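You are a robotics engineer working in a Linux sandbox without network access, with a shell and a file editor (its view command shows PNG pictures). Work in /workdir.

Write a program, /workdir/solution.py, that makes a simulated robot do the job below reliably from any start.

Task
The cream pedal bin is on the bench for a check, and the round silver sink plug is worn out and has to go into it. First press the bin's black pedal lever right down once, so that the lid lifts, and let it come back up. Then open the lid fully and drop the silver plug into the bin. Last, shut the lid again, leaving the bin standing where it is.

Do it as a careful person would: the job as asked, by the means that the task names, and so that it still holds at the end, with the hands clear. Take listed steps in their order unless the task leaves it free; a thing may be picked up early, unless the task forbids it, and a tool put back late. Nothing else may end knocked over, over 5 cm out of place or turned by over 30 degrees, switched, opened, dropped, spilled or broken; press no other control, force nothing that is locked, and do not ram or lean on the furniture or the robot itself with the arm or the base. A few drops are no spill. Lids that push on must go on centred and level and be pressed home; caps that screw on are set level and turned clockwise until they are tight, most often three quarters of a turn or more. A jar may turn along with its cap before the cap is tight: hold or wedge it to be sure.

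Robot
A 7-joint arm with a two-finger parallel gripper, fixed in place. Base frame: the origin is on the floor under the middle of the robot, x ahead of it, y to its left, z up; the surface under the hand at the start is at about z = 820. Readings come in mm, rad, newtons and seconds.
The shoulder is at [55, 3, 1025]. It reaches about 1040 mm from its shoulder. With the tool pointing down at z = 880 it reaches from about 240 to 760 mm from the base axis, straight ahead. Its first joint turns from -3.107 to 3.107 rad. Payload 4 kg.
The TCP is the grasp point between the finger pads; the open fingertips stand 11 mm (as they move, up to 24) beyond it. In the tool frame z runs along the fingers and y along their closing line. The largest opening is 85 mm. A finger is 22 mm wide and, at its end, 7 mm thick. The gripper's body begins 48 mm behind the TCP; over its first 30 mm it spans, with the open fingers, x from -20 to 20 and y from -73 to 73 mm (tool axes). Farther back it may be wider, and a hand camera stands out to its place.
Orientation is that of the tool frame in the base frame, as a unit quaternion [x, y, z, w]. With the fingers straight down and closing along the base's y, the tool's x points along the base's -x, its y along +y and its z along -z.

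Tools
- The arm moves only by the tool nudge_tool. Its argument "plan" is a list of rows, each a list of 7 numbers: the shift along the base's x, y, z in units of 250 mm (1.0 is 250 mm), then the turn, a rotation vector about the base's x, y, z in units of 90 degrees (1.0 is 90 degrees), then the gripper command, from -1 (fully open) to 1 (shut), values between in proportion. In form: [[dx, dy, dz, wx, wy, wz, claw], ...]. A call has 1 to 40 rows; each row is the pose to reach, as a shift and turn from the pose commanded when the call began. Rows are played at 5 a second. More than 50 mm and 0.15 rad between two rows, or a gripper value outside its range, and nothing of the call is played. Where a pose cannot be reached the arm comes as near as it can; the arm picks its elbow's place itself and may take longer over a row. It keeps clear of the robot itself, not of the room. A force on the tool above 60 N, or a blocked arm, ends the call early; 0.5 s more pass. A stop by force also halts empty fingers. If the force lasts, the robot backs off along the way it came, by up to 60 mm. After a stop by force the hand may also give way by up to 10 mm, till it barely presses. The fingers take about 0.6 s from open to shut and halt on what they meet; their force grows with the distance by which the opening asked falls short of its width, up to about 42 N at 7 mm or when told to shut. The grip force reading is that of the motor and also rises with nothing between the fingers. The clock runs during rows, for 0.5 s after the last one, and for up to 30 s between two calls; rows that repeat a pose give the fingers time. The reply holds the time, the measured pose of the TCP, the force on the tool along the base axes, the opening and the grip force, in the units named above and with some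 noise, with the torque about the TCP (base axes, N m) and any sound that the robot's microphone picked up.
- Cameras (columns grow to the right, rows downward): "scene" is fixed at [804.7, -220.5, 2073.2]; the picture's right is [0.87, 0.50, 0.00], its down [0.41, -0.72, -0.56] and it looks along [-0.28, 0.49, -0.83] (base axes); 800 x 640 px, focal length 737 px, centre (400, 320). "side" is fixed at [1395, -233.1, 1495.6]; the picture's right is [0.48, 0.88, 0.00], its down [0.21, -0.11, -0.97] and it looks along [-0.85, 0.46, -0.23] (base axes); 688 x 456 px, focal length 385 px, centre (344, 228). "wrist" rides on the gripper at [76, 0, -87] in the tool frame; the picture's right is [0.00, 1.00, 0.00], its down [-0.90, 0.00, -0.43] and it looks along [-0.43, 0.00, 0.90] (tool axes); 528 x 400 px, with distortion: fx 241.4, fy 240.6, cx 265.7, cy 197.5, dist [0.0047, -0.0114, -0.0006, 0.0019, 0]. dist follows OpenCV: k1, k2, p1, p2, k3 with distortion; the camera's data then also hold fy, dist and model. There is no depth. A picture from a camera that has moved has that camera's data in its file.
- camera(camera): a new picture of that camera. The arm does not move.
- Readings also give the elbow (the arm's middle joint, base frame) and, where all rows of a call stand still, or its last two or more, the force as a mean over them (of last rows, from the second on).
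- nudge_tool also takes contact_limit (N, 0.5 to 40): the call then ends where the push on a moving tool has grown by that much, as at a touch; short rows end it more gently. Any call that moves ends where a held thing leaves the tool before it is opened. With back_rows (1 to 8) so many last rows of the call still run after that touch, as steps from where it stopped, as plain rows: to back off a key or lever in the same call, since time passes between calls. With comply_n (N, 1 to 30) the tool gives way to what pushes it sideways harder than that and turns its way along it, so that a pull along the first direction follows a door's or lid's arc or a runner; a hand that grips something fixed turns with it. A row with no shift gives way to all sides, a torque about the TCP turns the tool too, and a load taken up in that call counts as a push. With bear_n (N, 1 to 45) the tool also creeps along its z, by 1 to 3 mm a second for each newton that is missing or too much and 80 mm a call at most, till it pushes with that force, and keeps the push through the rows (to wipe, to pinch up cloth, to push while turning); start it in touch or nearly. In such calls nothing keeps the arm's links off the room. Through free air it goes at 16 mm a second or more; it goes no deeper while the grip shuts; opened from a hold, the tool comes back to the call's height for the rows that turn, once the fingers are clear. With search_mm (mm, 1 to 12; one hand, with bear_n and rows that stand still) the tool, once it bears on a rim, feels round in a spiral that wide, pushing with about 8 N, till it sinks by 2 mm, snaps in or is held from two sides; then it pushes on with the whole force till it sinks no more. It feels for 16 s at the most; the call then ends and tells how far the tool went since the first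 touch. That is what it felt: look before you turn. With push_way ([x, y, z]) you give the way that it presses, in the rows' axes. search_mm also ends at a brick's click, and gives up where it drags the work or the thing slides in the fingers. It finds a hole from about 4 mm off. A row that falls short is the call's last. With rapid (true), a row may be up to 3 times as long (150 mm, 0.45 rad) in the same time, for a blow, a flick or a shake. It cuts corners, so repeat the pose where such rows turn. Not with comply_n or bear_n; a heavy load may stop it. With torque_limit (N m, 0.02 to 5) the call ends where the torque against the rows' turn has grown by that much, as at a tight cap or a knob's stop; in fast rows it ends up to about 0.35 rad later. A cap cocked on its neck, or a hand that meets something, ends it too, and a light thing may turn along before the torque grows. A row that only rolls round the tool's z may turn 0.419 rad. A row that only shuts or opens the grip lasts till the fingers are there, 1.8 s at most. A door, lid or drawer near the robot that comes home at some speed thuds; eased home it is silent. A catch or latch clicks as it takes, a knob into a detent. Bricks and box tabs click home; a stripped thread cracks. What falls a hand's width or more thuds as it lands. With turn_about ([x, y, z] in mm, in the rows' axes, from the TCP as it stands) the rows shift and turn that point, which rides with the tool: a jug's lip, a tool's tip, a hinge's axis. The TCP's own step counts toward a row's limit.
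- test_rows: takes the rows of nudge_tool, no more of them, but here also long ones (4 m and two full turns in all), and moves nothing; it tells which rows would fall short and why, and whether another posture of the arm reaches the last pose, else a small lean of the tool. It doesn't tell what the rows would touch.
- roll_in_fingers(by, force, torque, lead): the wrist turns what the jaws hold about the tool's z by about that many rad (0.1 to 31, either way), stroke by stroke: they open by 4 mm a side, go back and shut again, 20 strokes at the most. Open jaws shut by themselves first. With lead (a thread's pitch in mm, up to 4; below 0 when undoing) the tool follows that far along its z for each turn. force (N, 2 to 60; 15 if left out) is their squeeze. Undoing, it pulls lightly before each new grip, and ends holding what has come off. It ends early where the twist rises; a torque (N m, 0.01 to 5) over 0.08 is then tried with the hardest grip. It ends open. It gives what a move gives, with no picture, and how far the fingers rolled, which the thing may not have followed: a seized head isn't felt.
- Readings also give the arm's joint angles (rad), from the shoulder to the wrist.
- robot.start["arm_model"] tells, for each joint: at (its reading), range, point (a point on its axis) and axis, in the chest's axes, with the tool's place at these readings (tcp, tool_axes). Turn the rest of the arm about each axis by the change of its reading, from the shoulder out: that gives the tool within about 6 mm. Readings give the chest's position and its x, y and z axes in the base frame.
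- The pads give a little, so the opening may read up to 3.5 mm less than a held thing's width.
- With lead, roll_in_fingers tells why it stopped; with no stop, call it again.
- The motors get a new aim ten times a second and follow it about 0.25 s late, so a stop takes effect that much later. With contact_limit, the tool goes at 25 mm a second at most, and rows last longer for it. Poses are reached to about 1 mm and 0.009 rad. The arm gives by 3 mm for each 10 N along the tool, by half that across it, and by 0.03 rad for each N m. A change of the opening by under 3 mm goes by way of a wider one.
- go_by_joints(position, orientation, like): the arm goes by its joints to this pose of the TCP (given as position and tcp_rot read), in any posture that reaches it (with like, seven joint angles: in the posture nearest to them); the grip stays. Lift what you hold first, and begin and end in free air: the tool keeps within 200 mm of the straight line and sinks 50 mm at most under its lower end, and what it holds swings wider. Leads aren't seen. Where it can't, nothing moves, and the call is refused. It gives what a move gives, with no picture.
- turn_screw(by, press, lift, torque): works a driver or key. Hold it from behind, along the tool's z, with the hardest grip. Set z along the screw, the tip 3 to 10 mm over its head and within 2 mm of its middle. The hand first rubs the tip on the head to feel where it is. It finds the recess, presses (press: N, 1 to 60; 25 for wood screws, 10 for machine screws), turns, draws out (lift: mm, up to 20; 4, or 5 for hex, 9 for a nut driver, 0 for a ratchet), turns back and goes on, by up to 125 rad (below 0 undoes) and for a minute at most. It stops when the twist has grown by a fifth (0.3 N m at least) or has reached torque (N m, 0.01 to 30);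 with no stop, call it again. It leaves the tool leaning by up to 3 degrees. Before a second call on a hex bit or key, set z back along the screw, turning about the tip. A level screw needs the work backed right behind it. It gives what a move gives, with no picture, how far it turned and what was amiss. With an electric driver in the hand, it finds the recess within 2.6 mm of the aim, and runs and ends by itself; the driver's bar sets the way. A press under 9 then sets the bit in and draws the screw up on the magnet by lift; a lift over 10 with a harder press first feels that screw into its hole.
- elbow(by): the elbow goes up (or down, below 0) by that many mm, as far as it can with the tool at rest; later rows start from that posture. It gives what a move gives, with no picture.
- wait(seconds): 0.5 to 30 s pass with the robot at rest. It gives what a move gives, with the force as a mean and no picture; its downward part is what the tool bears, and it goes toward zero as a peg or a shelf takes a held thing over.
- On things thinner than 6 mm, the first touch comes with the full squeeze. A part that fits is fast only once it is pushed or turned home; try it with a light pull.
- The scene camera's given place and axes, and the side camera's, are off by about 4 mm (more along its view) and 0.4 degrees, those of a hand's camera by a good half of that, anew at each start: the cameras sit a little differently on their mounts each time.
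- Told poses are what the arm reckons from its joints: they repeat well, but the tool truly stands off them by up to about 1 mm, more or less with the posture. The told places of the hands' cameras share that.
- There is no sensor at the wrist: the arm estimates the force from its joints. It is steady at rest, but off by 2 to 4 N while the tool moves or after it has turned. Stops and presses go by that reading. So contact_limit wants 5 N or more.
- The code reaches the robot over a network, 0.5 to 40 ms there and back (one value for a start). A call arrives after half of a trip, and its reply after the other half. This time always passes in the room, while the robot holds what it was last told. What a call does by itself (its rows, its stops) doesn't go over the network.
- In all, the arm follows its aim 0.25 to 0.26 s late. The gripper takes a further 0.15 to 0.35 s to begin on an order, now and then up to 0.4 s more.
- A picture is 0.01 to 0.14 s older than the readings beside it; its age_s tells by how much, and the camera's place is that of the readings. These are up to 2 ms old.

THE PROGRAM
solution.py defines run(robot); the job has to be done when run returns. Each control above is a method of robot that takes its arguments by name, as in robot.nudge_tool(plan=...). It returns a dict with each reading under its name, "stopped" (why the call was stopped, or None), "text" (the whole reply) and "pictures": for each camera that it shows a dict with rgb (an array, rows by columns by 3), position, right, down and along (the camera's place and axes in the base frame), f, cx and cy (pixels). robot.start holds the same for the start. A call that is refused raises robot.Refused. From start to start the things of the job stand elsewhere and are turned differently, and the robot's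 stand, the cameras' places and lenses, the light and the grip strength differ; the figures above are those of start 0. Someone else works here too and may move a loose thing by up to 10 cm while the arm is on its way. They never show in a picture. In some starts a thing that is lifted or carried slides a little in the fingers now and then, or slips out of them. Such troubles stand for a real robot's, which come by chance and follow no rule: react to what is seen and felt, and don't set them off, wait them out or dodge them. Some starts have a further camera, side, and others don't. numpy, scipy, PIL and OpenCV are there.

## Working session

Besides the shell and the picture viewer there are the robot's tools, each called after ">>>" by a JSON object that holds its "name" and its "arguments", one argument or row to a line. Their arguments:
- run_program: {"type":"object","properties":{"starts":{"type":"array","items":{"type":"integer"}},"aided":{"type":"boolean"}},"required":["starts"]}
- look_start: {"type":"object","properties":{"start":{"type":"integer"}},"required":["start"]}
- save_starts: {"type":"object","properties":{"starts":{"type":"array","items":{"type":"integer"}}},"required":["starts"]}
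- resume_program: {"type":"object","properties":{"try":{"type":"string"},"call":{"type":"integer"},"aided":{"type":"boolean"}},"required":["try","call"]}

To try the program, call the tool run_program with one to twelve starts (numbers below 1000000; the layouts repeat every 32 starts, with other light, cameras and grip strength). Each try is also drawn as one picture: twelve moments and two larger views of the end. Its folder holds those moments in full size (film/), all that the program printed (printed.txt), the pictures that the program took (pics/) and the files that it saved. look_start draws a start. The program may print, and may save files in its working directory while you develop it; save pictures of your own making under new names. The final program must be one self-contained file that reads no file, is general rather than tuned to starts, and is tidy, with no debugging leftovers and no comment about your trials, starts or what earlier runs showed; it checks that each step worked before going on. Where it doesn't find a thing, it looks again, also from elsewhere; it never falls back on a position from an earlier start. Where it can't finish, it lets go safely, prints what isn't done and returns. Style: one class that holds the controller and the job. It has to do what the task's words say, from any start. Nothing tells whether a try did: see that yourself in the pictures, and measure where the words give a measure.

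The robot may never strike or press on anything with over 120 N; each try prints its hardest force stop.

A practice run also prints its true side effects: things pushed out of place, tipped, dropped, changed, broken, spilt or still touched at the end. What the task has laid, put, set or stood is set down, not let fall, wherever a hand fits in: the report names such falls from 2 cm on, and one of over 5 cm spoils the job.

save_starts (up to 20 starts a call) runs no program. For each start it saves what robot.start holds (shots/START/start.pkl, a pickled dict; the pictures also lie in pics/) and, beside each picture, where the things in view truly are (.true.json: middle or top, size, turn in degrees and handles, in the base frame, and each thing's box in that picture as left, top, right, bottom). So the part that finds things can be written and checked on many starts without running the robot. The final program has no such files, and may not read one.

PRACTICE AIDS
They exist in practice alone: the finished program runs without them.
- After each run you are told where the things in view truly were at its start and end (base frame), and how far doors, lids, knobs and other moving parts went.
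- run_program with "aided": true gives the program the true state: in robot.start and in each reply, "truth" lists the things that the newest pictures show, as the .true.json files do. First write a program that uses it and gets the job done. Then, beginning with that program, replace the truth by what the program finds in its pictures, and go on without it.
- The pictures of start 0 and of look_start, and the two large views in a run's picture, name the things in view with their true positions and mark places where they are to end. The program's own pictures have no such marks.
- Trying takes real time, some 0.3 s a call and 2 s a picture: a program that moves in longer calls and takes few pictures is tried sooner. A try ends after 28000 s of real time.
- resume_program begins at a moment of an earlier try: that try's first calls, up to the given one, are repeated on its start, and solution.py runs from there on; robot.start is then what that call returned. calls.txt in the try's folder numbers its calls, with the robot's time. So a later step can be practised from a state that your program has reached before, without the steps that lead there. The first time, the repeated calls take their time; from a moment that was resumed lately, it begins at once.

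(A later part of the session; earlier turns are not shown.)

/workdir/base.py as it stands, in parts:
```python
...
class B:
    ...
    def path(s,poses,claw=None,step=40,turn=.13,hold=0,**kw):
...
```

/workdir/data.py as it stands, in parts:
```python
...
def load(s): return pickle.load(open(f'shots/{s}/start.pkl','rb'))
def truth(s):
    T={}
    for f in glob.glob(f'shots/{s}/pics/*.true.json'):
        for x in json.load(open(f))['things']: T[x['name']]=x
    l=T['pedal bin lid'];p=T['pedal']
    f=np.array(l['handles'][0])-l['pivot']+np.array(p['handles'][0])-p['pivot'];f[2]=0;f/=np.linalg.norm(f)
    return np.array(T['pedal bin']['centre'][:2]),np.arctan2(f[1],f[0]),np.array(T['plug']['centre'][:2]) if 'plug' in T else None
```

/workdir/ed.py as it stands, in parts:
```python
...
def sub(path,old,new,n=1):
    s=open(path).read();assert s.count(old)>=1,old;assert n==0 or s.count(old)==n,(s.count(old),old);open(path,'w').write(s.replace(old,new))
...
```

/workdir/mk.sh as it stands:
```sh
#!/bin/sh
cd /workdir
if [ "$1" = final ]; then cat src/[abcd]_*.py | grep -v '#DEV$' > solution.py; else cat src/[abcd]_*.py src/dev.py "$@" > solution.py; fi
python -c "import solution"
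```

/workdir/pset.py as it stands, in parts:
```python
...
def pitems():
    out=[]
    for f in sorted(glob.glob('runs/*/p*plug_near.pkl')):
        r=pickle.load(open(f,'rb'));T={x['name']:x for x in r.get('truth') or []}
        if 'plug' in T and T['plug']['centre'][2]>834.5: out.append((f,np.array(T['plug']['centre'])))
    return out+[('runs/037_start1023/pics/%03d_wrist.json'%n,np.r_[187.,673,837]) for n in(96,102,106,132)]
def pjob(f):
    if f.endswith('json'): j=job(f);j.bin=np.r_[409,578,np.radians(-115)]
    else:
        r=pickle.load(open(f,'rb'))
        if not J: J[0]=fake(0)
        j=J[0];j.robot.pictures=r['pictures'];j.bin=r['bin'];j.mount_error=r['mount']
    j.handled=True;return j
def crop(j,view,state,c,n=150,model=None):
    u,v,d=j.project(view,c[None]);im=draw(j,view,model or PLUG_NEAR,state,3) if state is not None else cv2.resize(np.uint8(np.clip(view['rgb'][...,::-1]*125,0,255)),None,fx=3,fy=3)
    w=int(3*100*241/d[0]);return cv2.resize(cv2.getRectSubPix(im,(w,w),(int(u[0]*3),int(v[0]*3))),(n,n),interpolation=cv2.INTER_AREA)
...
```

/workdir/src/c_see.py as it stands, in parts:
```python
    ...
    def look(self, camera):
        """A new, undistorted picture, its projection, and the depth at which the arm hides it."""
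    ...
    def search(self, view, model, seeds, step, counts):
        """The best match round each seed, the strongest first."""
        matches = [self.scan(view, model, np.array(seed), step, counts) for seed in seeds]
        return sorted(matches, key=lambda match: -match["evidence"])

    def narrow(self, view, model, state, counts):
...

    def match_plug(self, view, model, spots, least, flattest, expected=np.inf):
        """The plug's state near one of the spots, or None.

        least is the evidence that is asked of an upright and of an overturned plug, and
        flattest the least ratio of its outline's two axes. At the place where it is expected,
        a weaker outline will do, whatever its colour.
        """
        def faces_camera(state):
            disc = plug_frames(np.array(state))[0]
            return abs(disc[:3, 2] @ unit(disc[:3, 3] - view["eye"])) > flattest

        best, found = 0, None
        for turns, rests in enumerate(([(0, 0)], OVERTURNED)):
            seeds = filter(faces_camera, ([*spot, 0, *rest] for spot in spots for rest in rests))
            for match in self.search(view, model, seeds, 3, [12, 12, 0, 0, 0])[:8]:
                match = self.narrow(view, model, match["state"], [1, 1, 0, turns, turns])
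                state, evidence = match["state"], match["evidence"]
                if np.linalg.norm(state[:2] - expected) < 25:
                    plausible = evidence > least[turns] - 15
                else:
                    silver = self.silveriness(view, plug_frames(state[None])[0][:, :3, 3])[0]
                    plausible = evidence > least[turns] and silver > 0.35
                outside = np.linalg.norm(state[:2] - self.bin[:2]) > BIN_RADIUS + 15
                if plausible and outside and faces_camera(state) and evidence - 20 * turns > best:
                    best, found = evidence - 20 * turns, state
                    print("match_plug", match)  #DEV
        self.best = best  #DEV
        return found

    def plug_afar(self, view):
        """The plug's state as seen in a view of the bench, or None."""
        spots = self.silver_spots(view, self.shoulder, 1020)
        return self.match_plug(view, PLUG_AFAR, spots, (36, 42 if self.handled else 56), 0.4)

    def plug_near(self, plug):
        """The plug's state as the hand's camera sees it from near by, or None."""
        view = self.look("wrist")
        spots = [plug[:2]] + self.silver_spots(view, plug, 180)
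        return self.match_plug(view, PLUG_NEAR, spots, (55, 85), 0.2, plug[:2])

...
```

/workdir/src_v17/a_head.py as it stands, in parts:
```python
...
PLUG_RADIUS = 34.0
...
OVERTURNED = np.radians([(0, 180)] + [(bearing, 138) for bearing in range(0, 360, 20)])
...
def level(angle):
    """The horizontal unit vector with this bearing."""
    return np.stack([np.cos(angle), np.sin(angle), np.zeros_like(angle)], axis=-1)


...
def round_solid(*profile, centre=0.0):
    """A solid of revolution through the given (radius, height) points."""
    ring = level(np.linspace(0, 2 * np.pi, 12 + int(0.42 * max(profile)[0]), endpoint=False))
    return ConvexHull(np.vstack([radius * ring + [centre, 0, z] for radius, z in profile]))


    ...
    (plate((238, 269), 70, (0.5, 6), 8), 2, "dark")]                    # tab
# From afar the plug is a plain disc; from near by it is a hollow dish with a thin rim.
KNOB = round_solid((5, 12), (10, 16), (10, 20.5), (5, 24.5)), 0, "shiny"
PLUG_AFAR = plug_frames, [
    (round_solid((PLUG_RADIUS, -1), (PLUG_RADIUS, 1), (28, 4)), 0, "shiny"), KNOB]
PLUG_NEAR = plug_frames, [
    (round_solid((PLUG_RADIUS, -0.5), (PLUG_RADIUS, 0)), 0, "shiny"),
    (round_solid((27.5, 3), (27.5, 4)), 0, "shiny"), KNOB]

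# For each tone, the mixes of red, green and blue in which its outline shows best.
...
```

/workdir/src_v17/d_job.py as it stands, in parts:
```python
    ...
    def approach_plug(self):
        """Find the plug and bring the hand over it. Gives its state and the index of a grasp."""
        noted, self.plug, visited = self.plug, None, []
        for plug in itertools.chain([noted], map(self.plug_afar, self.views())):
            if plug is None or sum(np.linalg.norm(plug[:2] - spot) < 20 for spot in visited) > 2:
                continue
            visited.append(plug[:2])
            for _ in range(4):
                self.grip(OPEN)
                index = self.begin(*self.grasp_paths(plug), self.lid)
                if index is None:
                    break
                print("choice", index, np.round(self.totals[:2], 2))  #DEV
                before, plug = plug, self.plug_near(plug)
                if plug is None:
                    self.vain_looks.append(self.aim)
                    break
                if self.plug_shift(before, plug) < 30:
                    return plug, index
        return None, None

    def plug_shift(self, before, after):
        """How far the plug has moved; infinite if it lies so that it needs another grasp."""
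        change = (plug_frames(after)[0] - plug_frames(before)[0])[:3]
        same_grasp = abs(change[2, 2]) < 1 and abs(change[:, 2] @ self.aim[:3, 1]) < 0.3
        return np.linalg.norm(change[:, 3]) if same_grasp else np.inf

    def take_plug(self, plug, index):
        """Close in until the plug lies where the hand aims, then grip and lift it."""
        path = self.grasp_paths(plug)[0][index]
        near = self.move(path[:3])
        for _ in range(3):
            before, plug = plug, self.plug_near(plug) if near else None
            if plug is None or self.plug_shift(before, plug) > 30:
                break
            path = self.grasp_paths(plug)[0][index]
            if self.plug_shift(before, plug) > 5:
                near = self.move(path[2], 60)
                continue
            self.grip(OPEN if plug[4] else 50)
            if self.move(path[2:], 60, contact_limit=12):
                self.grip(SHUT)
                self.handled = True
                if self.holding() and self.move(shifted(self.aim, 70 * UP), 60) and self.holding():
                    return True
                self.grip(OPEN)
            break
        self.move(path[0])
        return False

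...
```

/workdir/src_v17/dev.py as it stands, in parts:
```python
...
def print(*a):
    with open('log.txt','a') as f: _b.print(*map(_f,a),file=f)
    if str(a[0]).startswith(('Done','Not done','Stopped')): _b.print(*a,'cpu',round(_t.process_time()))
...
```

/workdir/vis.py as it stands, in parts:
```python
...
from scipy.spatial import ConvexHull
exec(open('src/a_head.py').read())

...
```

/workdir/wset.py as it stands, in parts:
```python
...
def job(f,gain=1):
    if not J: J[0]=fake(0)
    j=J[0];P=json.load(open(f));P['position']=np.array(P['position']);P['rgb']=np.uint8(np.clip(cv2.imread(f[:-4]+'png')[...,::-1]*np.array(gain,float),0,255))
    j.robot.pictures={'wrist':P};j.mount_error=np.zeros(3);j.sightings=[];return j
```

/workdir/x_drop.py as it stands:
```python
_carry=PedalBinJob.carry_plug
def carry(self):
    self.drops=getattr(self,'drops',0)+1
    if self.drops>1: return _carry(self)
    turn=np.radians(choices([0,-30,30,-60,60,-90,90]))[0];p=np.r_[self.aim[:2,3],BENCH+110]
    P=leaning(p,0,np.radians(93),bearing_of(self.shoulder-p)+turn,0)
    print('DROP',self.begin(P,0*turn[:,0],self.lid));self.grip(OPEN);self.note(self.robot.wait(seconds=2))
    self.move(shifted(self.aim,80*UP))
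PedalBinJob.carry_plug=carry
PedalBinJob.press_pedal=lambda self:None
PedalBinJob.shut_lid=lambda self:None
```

```bash
cd /workdir && python - <<'EOF'
from ed import *
sub('src/a_head.py','''# From afar the plug is a plain disc; from near by it is a hollow dish with a thin rim.
KNOB = round_solid((5, 12), (10, 16), (10, 20.5), (5, 24.5)), 0, "shiny"
PLUG_AFAR = plug_frames, [
    (round_solid((PLUG_RADIUS, -1), (PLUG_RADIUS, 1), (28, 4)), 0, "shiny"), KNOB]
PLUG_NEAR = plug_frames, [
    (round_solid((PLUG_RADIUS, -0.5), (PLUG_RADIUS, 0)), 0, "shiny"),
    (round_solid((27.5, 3), (27.5, 4)), 0, "shiny"), KNOB]
''','''# From afar the plug is a plain disc. From near by it is a dish with a thin rim,
# which has a knob on top and a dark hole underneath.
KNOB = round_solid((5, 12), (10, 16), (10, 20.5), (5, 24.5)), 0, "shiny"
RIM = round_solid((PLUG_RADIUS, -0.5), (PLUG_RADIUS, 0)), 0, "shiny"
PLUG_AFAR = plug_frames, [
    (round_solid((PLUG_RADIUS, -1), (PLUG_RADIUS, 1), (28, 4)), 0, "shiny"), KNOB]
PLUG_TOP = plug_frames, [RIM, (round_solid((27.5, 3), (27.5, 4)), 0, "shiny"), KNOB]
PLUG_UNDERSIDE = plug_frames, [RIM, (round_solid((27.5, 3), (27.5, 3.5)), 0, "shiny"),
                               (round_solid((5.5, 4.5), (5.5, 5)), 0, "dark")]
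''')
p='src/c_see.py'
sub(p,'''    def match_plug(self, view, model, spots, least, flattest, expected=np.inf):
        """The plug's state near one of the spots, or None.

        least is the evidence that is asked of an upright and of an overturned plug, and
        flattest the least ratio of its outline's two axes. At the place where it is expected,
        a weaker outline will do, whatever its colour.
''','''    def match_plug(self, view, models, spots, least, flattest, expected=np.inf):
        """The plug's state near one of the spots, or None.

        models and the least evidence are given for an upright and for an overturned plug;
        flattest is the least ratio of its outline's two axes. At the place where it is expected,
        a weaker outline will do, whatever its colour.
''')
sub(p,'''            for match in self.search(view, model, seeds, 3, [12, 12, 0, 0, 0])[:8]:
                match = self.narrow(view, model, match["state"], [1, 1, 0, turns, turns])
''','''            for match in self.search(view, models[turns], seeds, 3, [12, 12, 0, 0, 0])[:8]:
                match = self.narrow(view, models[turns], match["state"], [1, 1, 0, turns, turns])
''')
sub(p,'evidence > least[turns] - 15','evidence > 0.7 * least[turns]')
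sub(p,'self.match_plug(view, PLUG_AFAR, spots,','self.match_plug(view, 2 * [PLUG_AFAR], spots,')
sub(p,'self.match_plug(view, PLUG_NEAR, spots,','self.match_plug(view, [PLUG_TOP, PLUG_UNDERSIDE], spots,')
sub('src/d_job.py','''            if plug is None or self.plug_shift(before, plug) > 30:
                break
''','''            if plug is None:
                self.vain_looks.append(path[0])
            if plug is None or self.plug_shift(before, plug) > 30:
                self.plug = before if plug is None else plug
                break
''')
EOF
sed -i 's/PLUG_NEAR/PLUG_UNDERSIDE/' pset.py
cat > t39.py <<'EOF'
from pset import *
from multiprocessing import Pool
def upright():
    out=[]
    for d in sorted(glob.glob('runs/0*_start*')):
        n=int(d[5:8]);s=int(d.split('start')[1])
        if n not in(19,20,27,28,29,31,32,33,36,37): continue
        fs=[f for f in sorted(glob.glob(d+'/pics/*wrist.json'))[2:] if json.load(open(f))['position'][2]<1150][:2]
        out+=[(f,s) for f in fs]
    return out
def up(a):
    f,s=a;j=job(f);c,b,p=data.truth(1024+s%32);j.bin=np.r_[c,b];j.handled=False
    if p is None: p=data.truth(1056+s%32)[2]
    q=j.plug_near(np.r_[p,0,0,0]);best=j.best;view=j.look('wrist');other=false=false0=0
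    if q is not None:
        ms=[j.narrow(view,PLUG_UNDERSIDE,m['state'],[1,1,0,1,1]) for m in j.search(view,PLUG_UNDERSIDE,[[*q[:2],0,*r] for r in OVERTURNED],3,[8,8,0,0,0])[:4]];other=max(m['evidence'] for m in ms)
        e=q[:2]+110*level(np.random.default_rng(s).uniform(0,7))[:2]
        j.match_plug(view,[PLUG_TOP,PLUG_UNDERSIDE],[e],(999,1),.2,e);false=j.best
    return f[5:-11],q,best,other,false
def over(a):
    f,c=a;j=pjob(f);q=j.plug_near(np.r_[c[:2],0,0,0]);return f[5:-11],None if q is None else (round(np.linalg.norm(q[:2]-c[:2])),round(np.degrees(q[4]))),round(j.best+20)
if __name__=='__main__':
    with Pool(2) as P: O=P.map(over,pitems());U=P.map(up,upright())
    print('over',len(O),'missed',[o for o in O if o[1] is None or o[1][1]<90],sorted(o[2] for o in O)[:6],sorted(o[1][1] for o in O if o[1]))
    print('up',len(U),'missed',[u[0] for u in U if u[1] is None],'as overturned',[(u[0],round(u[2])) for u in U if u[1] is not None and u[1][4]])
    G=[u for u in U if u[1] is not None];print('ev',sorted(round(u[2]) for u in G)[:8],'margin',sorted(round(u[2]-u[3]+20) for u in G)[:10],'empty',sorted((round(u[4]+20),u[0]) for u in G)[-6:])
EOF
time timeout 570 python t39.py
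```

```text
over 50 missed [] [75, 83, 85, 89, 89, 90] [134, 135, 136, 136, 136, 137, 137, 137, 137, 137, 137, 137, 137, 138, 138, 138, 138, 138, 139, 139, 139, 139, 139, 139, 140, 140, 140, 140, 140, 140, 140, 140, 140, 140, 142, 142, 142, 142, 142, 143, 143, 143, 143, 143, 143, 143, 145, 148, 152, 184]
up 206 missed ['019_start141/pics/060', '027_start113/pics/015', '027_start73/pics/060', '028_start1079/pics/016', '029_start2022/pics/016', '031_start3008/pics/061', '037_start1027/pics/063'] as overturned []
ev [50, 54, 54, 59, 59, 60, 75, 77] margin [6, 7, 12, 15, 15, 20, 21, 21, 24, 25] empty [(20, '037_start1105/pics/060'), (25, '029_start2028/pics/056'), (26, '031_start3014/pics/063'), (27, '020_start24/pics/060'), (46, '033_start3031/pics/057'), (61, '019_start145/pics/056')]
real	4m25.062s
user	5m45.737s
sys	0m8.009s
```

```bash
cd /workdir && sh mk.sh x_drop.py
```

```text
(no output)
```

>>> {"name": "run_program", "arguments": {
  "starts": [1023,67,68,74,1093,1004],
  "aided": true
}}

```text
start 1023: the program ran to its end; ended at 238 s after 115 calls; force stops 0; side effects: none; picture: runs/038_start1023/film.png
truly, at the start (base frame, mm): pedal middle [346.0, 442.0, 859.0], turned to -0.0 degrees (shut 0.0, open 6.0); pedal bin lid middle [409.0, 577.0, 1183.0], turned to -0.0 degrees (shut 0.0, open 94.0); plug middle [184.0, 731.0, 833.0], turned -35.0 degrees; pedal bin middle [409.0, 578.0, 992.0], turned -25.0 degrees
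truly, at the end (base frame, mm): pedal middle [346.0, 442.0, 859.0], turned to -0.0 degrees (shut 0.0, open 6.0); pedal bin lid middle [472.0, 712.0, 1294.0], turned to 94.0 degrees (shut 0.0, open 94.0); plug middle [425.0, 544.0, 861.0], turned -58.0 degrees; pedal bin middle [409.0, 578.0, 992.0], turned -25.0 degrees
truly, parts that move: pedal turns from 0 (shut) to 6 (open) degrees: -0 at the start, -0 to -0 on the way, -0 at the end; pedal bin lid turns from 0 (shut) to 94 (open) degrees: -0 at the start, -0 to 94 on the way, 94 at the end; check scale tare button slides from 0 (shut) to 2 (open) mm: -0 at the start, -0 to -0 on the way, -0 at the end; spares drawer slides from 0 (shut) to 340 (open) mm: 0 at the start, 0 to 0 on the way, 0 at the end; emergency stop slides from 0 (shut) to 8 (open) mm: 0 at the start, 0 to 0 on the way, 0 at the end
Done. cpu 49

start 67: the program ran to its end; ended at 176 s after 84 calls; force stops 0; side effects: none; picture: runs/038_start67/film.png
truly, at the start (base frame, mm): pedal middle [774.0, -33.0, 859.0], turned to -0.0 degrees (shut 0.0, open 6.0); pedal bin lid middle [802.0, -179.0, 1183.0], turned to -0.0 degrees (shut 0.0, open 94.0); plug middle [455.0, 154.0, 833.0], turned -93.0 degrees; pedal bin middle [802.0, -180.0, 992.0], turned -169.0 degrees
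truly, at the end (base frame, mm): pedal middle [774.0, -33.0, 859.0], turned to -0.0 degrees (shut 0.0, open 6.0); pedal bin lid middle [830.0, -325.0, 1294.0], turned to 94.0 degrees (shut 0.0, open 94.0); plug middle [800.0, -170.0, 857.0], turned -94.0 degrees; pedal bin middle [802.0, -180.0, 992.0], turned -169.0 degrees
truly, parts that move: pedal turns from 0 (shut) to 6 (open) degrees: -0 at the start, -0 to -0 on the way, -0 at the end; pedal bin lid turns from 0 (shut) to 94 (open) degrees: -0 at the start, -0 to 94 on the way, 94 at the end; check scale tare button slides from 0 (shut) to 2 (open) mm: -0 at the start, -0 to -0 on the way, -0 at the end; emergency stop slides from 0 (shut) to 8 (open) mm: 0 at the start, 0 to 0 on the way, 0 at the end; belt stop button slides from 0 (shut) to 4 (open) mm: -0 at the start, -0 to -0 on the way, -0 at the end; count reset button slides from 0 (shut) to 4 (open) mm: -0 at the start, -0 to -0 on the way, -0 at the end; belt start button slides from 0 (shut) to 4 (open) mm: -0 at the start, -0 to -0 on the way, -0 at the end; spares drawer slides from 0 (shut) to 340 (open) mm: 0 at the start, 0 to 0 on the way, 0 at the end
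Done. cpu 32

start 68: the program ran to its end; ended at 148 s after 74 calls; force stops 0; side effects: none; picture: runs/038_start68/film.png
truly, at the start (base frame, mm): pedal middle [643.0, 39.0, 859.0], turned to -0.0 degrees (shut 0.0, open 6.0); pedal bin lid middle [791.0, 55.0, 1183.0], turned to -0.0 degrees (shut 0.0, open 94.0); plug middle [451.0, 250.0, 833.0], turned 3.0 degrees; pedal bin middle [792.0, 55.0, 992.0], turned -84.0 degrees
truly, at the end (base frame, mm): pedal middle [643.0, 39.0, 859.0], turned to -0.0 degrees (shut 0.0, open 6.0); pedal bin lid middle [939.0, 71.0, 1294.0], turned to 94.0 degrees (shut 0.0, open 94.0); plug middle [796.0, 65.0, 857.0], turned -119.0 degrees; pedal bin middle [792.0, 55.0, 992.0], turned -84.0 degrees; yellow-capped suction cup middle [1030.0, -35.0, 921.0], turned -130.0 degrees
truly, parts that move: pedal turns from 0 (shut) to 6 (open) degrees: -0 at the start, -0 to -0 on the way, -0 at the end; pedal bin lid turns from 0 (shut) to 94 (open) degrees: -0 at the start, -0 to 94 on the way, 94 at the end; emergency stop slides from 0 (shut) to 8 (open) mm: 0 at the start, 0 to 0 on the way, 0 at the end; belt direction switch turns from 0 (shut) to 60 (open) degrees: 0 at the start, 0 to 0 on the way, 0 at the end; belt stop button slides from 0 (shut) to 4 (open) mm: -0 at the start, -0 to -0 on the way, -0 at the end; count reset button slides from 0 (shut) to 4 (open) mm: -0 at the start, -0 to -0 on the way, -0 at the end; belt start button slides from 0 (shut) to 4 (open) mm: -0 at the start, -0 to -0 on the way, -0 at the end; belt speed switch turns from 0 (shut) to 60 (open) degrees: 0 at the start, 0 to 0 on the way, 0 at the end
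Done. cpu 28

start 74: the program ran to its end; ended at 129 s after 61 calls; force stops 0; side effects: none; picture: runs/038_start74/film.png
truly, at the start (base frame, mm): pedal middle [639.0, -98.0, 859.0], turned to -0.0 degrees (shut 0.0, open 6.0); pedal bin lid middle [743.0, 8.0, 1183.0], turned to -0.0 degrees (shut 0.0, open 94.0); plug middle [417.0, 380.0, 833.0], turned -116.0 degrees; pedal bin middle [744.0, 9.0, 992.0], turned -44.0 degrees
truly, at the end (base frame, mm): pedal middle [639.0, -98.0, 859.0], turned to -0.0 degrees (shut 0.0, open 6.0); pedal bin lid middle [847.0, 115.0, 1294.0], turned to 94.0 degrees (shut 0.0, open 94.0); plug middle [740.0, 13.0, 857.0], turned 128.0 degrees; pedal bin middle [744.0, 9.0, 992.0], turned -44.0 degrees
truly, parts that move: pedal turns from 0 (shut) to 6 (open) degrees: -0 at the start, -0 to -0 on the way, -0 at the end; pedal bin lid turns from 0 (shut) to 94 (open) degrees: -0 at the start, -0 to 94 on the way, 94 at the end; tool drawer slides from 0 (shut) to 340 (open) mm: 0 at the start, 0 to 0 on the way, 0 at the end; spares drawer slides from 0 (shut) to 340 (open) mm: 0 at the start, 0 to 0 on the way, 0 at the end; check scale tare button slides from 0 (shut) to 2 (open) mm: -0 at the start, -0 to -0 on the way, -0 at the end; emergency stop slides from 0 (shut) to 8 (open) mm: 0 at the start, 0 to 0 on the way, 0 at the end; belt stop button slides from 0 (shut) to 4 (open) mm: -0 at the start, -0 to -0 on the way, -0 at the end; belt direction switch turns from 0 (shut) to 60 (open) degrees: 0 at the start, 0 to 0 on the way, 0 at the end
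Done. cpu 23

start 1093: the program ran to its end; ended at 267 s after 150 calls; force stops 0; side effects: sink drain plug on the floor; picture: runs/038_start1093/film.png
truly, at the start (base frame, mm): pedal middle [640.0, 255.0, 859.0], turned to -0.0 degrees (shut 0.0, open 6.0); pedal bin lid middle [748.0, 153.0, 1183.0], turned to -0.0 degrees (shut 0.0, open 94.0); plug middle [307.0, 365.0, 833.0], turned 0.0 degrees; pedal bin middle [749.0, 152.0, 992.0], turned -133.0 degrees; weed killer sachet middle [605.0, -225.0, 823.0], turned 13.0 degrees; weed killer sachet middle [730.0, -220.0, 823.0], turned 7.0 degrees; sponge middle [600.0, -350.0, 836.0]; rubber stamp middle [725.0, -340.0, 859.0], turned -90.0 degrees; tool drawer middle [462.0, -212.0, 701.0], slid to 0.0 (shut 0.0, open 340.0)
truly, at the end (base frame, mm): pedal middle [640.0, 255.0, 859.0], turned to -0.0 degrees (shut 0.0, open 6.0); pedal bin lid middle [857.0, 51.0, 1294.0], turned to 94.0 degrees (shut 0.0, open 94.0); pedal bin middle [749.0, 152.0, 992.0], turned -133.0 degrees
truly, parts that move: pedal turns from 0 (shut) to 6 (open) degrees: -0 at the start, -0 to -0 on the way, -0 at the end; pedal bin lid turns from 0 (shut) to 94 (open) degrees: -0 at the start, -0 to 94 on the way, 94 at the end; tool drawer slides from 0 (shut) to 340 (open) mm: 0 at the start, 0 to 0 on the way, 0 at the end; spares drawer slides from 0 (shut) to 340 (open) mm: 0 at the start, 0 to 0 on the way, 0 at the end; check scale tare button slides from 0 (shut) to 2 (open) mm: -0 at the start, -0 to -0 on the way, -0 at the end; spray bottle trigger turns from 0 (shut) to 20 (open) degrees: -0 at the start, -0 to -0 on the way, -0 at the end; A-marked end flap turns from 0 (shut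) to 150 (open) degrees: 110 at the start, 110 to 110 on the way, 110 at the end
Stopped: the plug is not seen within reach, nor in the bin. cpu 80
Not done: drop the plug into the bin. cpu 80

start 1004: the program ran to its end; ended at 126 s after 59 calls; force stops 0; side effects: none; picture: runs/038_start1004/film.png
truly, at the start (base frame, mm): pedal middle [621.0, -169.0, 859.0], turned to -0.0 degrees (shut 0.0, open 6.0); pedal bin lid middle [652.0, -315.0, 1183.0], turned to -0.0 degrees (shut 0.0, open 94.0); plug middle [788.0, 119.0, 833.0], turned -163.0 degrees; pedal bin middle [653.0, -316.0, 992.0], turned -168.0 degrees
truly, at the end (base frame, mm): pedal middle [621.0, -169.0, 859.0], turned to -0.0 degrees (shut 0.0, open 6.0); pedal bin lid middle [683.0, -461.0, 1294.0], turned to 94.0 degrees (shut 0.0, open 94.0); plug middle [646.0, -311.0, 857.0], turned 174.0 degrees; pedal bin middle [653.0, -316.0, 992.0], turned -168.0 degrees
truly, parts that move: pedal turns from 0 (shut) to 6 (open) degrees: -0 at the start, -0 to -0 on the way, -0 at the end; pedal bin lid turns from 0 (shut) to 94 (open) degrees: -0 at the start, -0 to 94 on the way, 94 at the end; spares drawer slides from 0 (shut) to 340 (open) mm: 0 at the start, 0 to 0 on the way, 0 at the end; emergency stop slides from 0 (shut) to 8 (open) mm: 0 at the start, 0 to 0 on the way, 0 at the end
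Done. cpu 21
```

```bash
cd /workdir && for d in runs/038_*; do echo $d $(grep -c plug_near $d/log.txt) near looks, heights: $(grep -oE ', 8[2-5][0-9]\.0\]' $d/log.txt | uniq | tr -d '\n ]'); done; sh mk.sh final && awk 'length>100' solution.py | wc -l; cp solution.py final_v18.py; rm -rf src_v18; cp -r src src_v18
```

```text
runs/038_start1004 4 near looks, heights: ,833.0,834.0,833.0,834.0,857.0
runs/038_start1023 6 near looks, heights: ,833.0,837.0,842.0,837.0,848.0,837.0,844.0
runs/038_start1093 2 near looks, heights: ,833.0,834.0
runs/038_start67 6 near looks, heights: ,833.0,834.0,837.0,833.0,858.0,833.0,857.0
runs/038_start68 6 near looks, heights: ,833.0,837.0,833.0,857.0
runs/038_start74 4 near looks, heights: ,833.0,857.0,833.0,834.0,853.0,833.0,834.0,857.0
0
```

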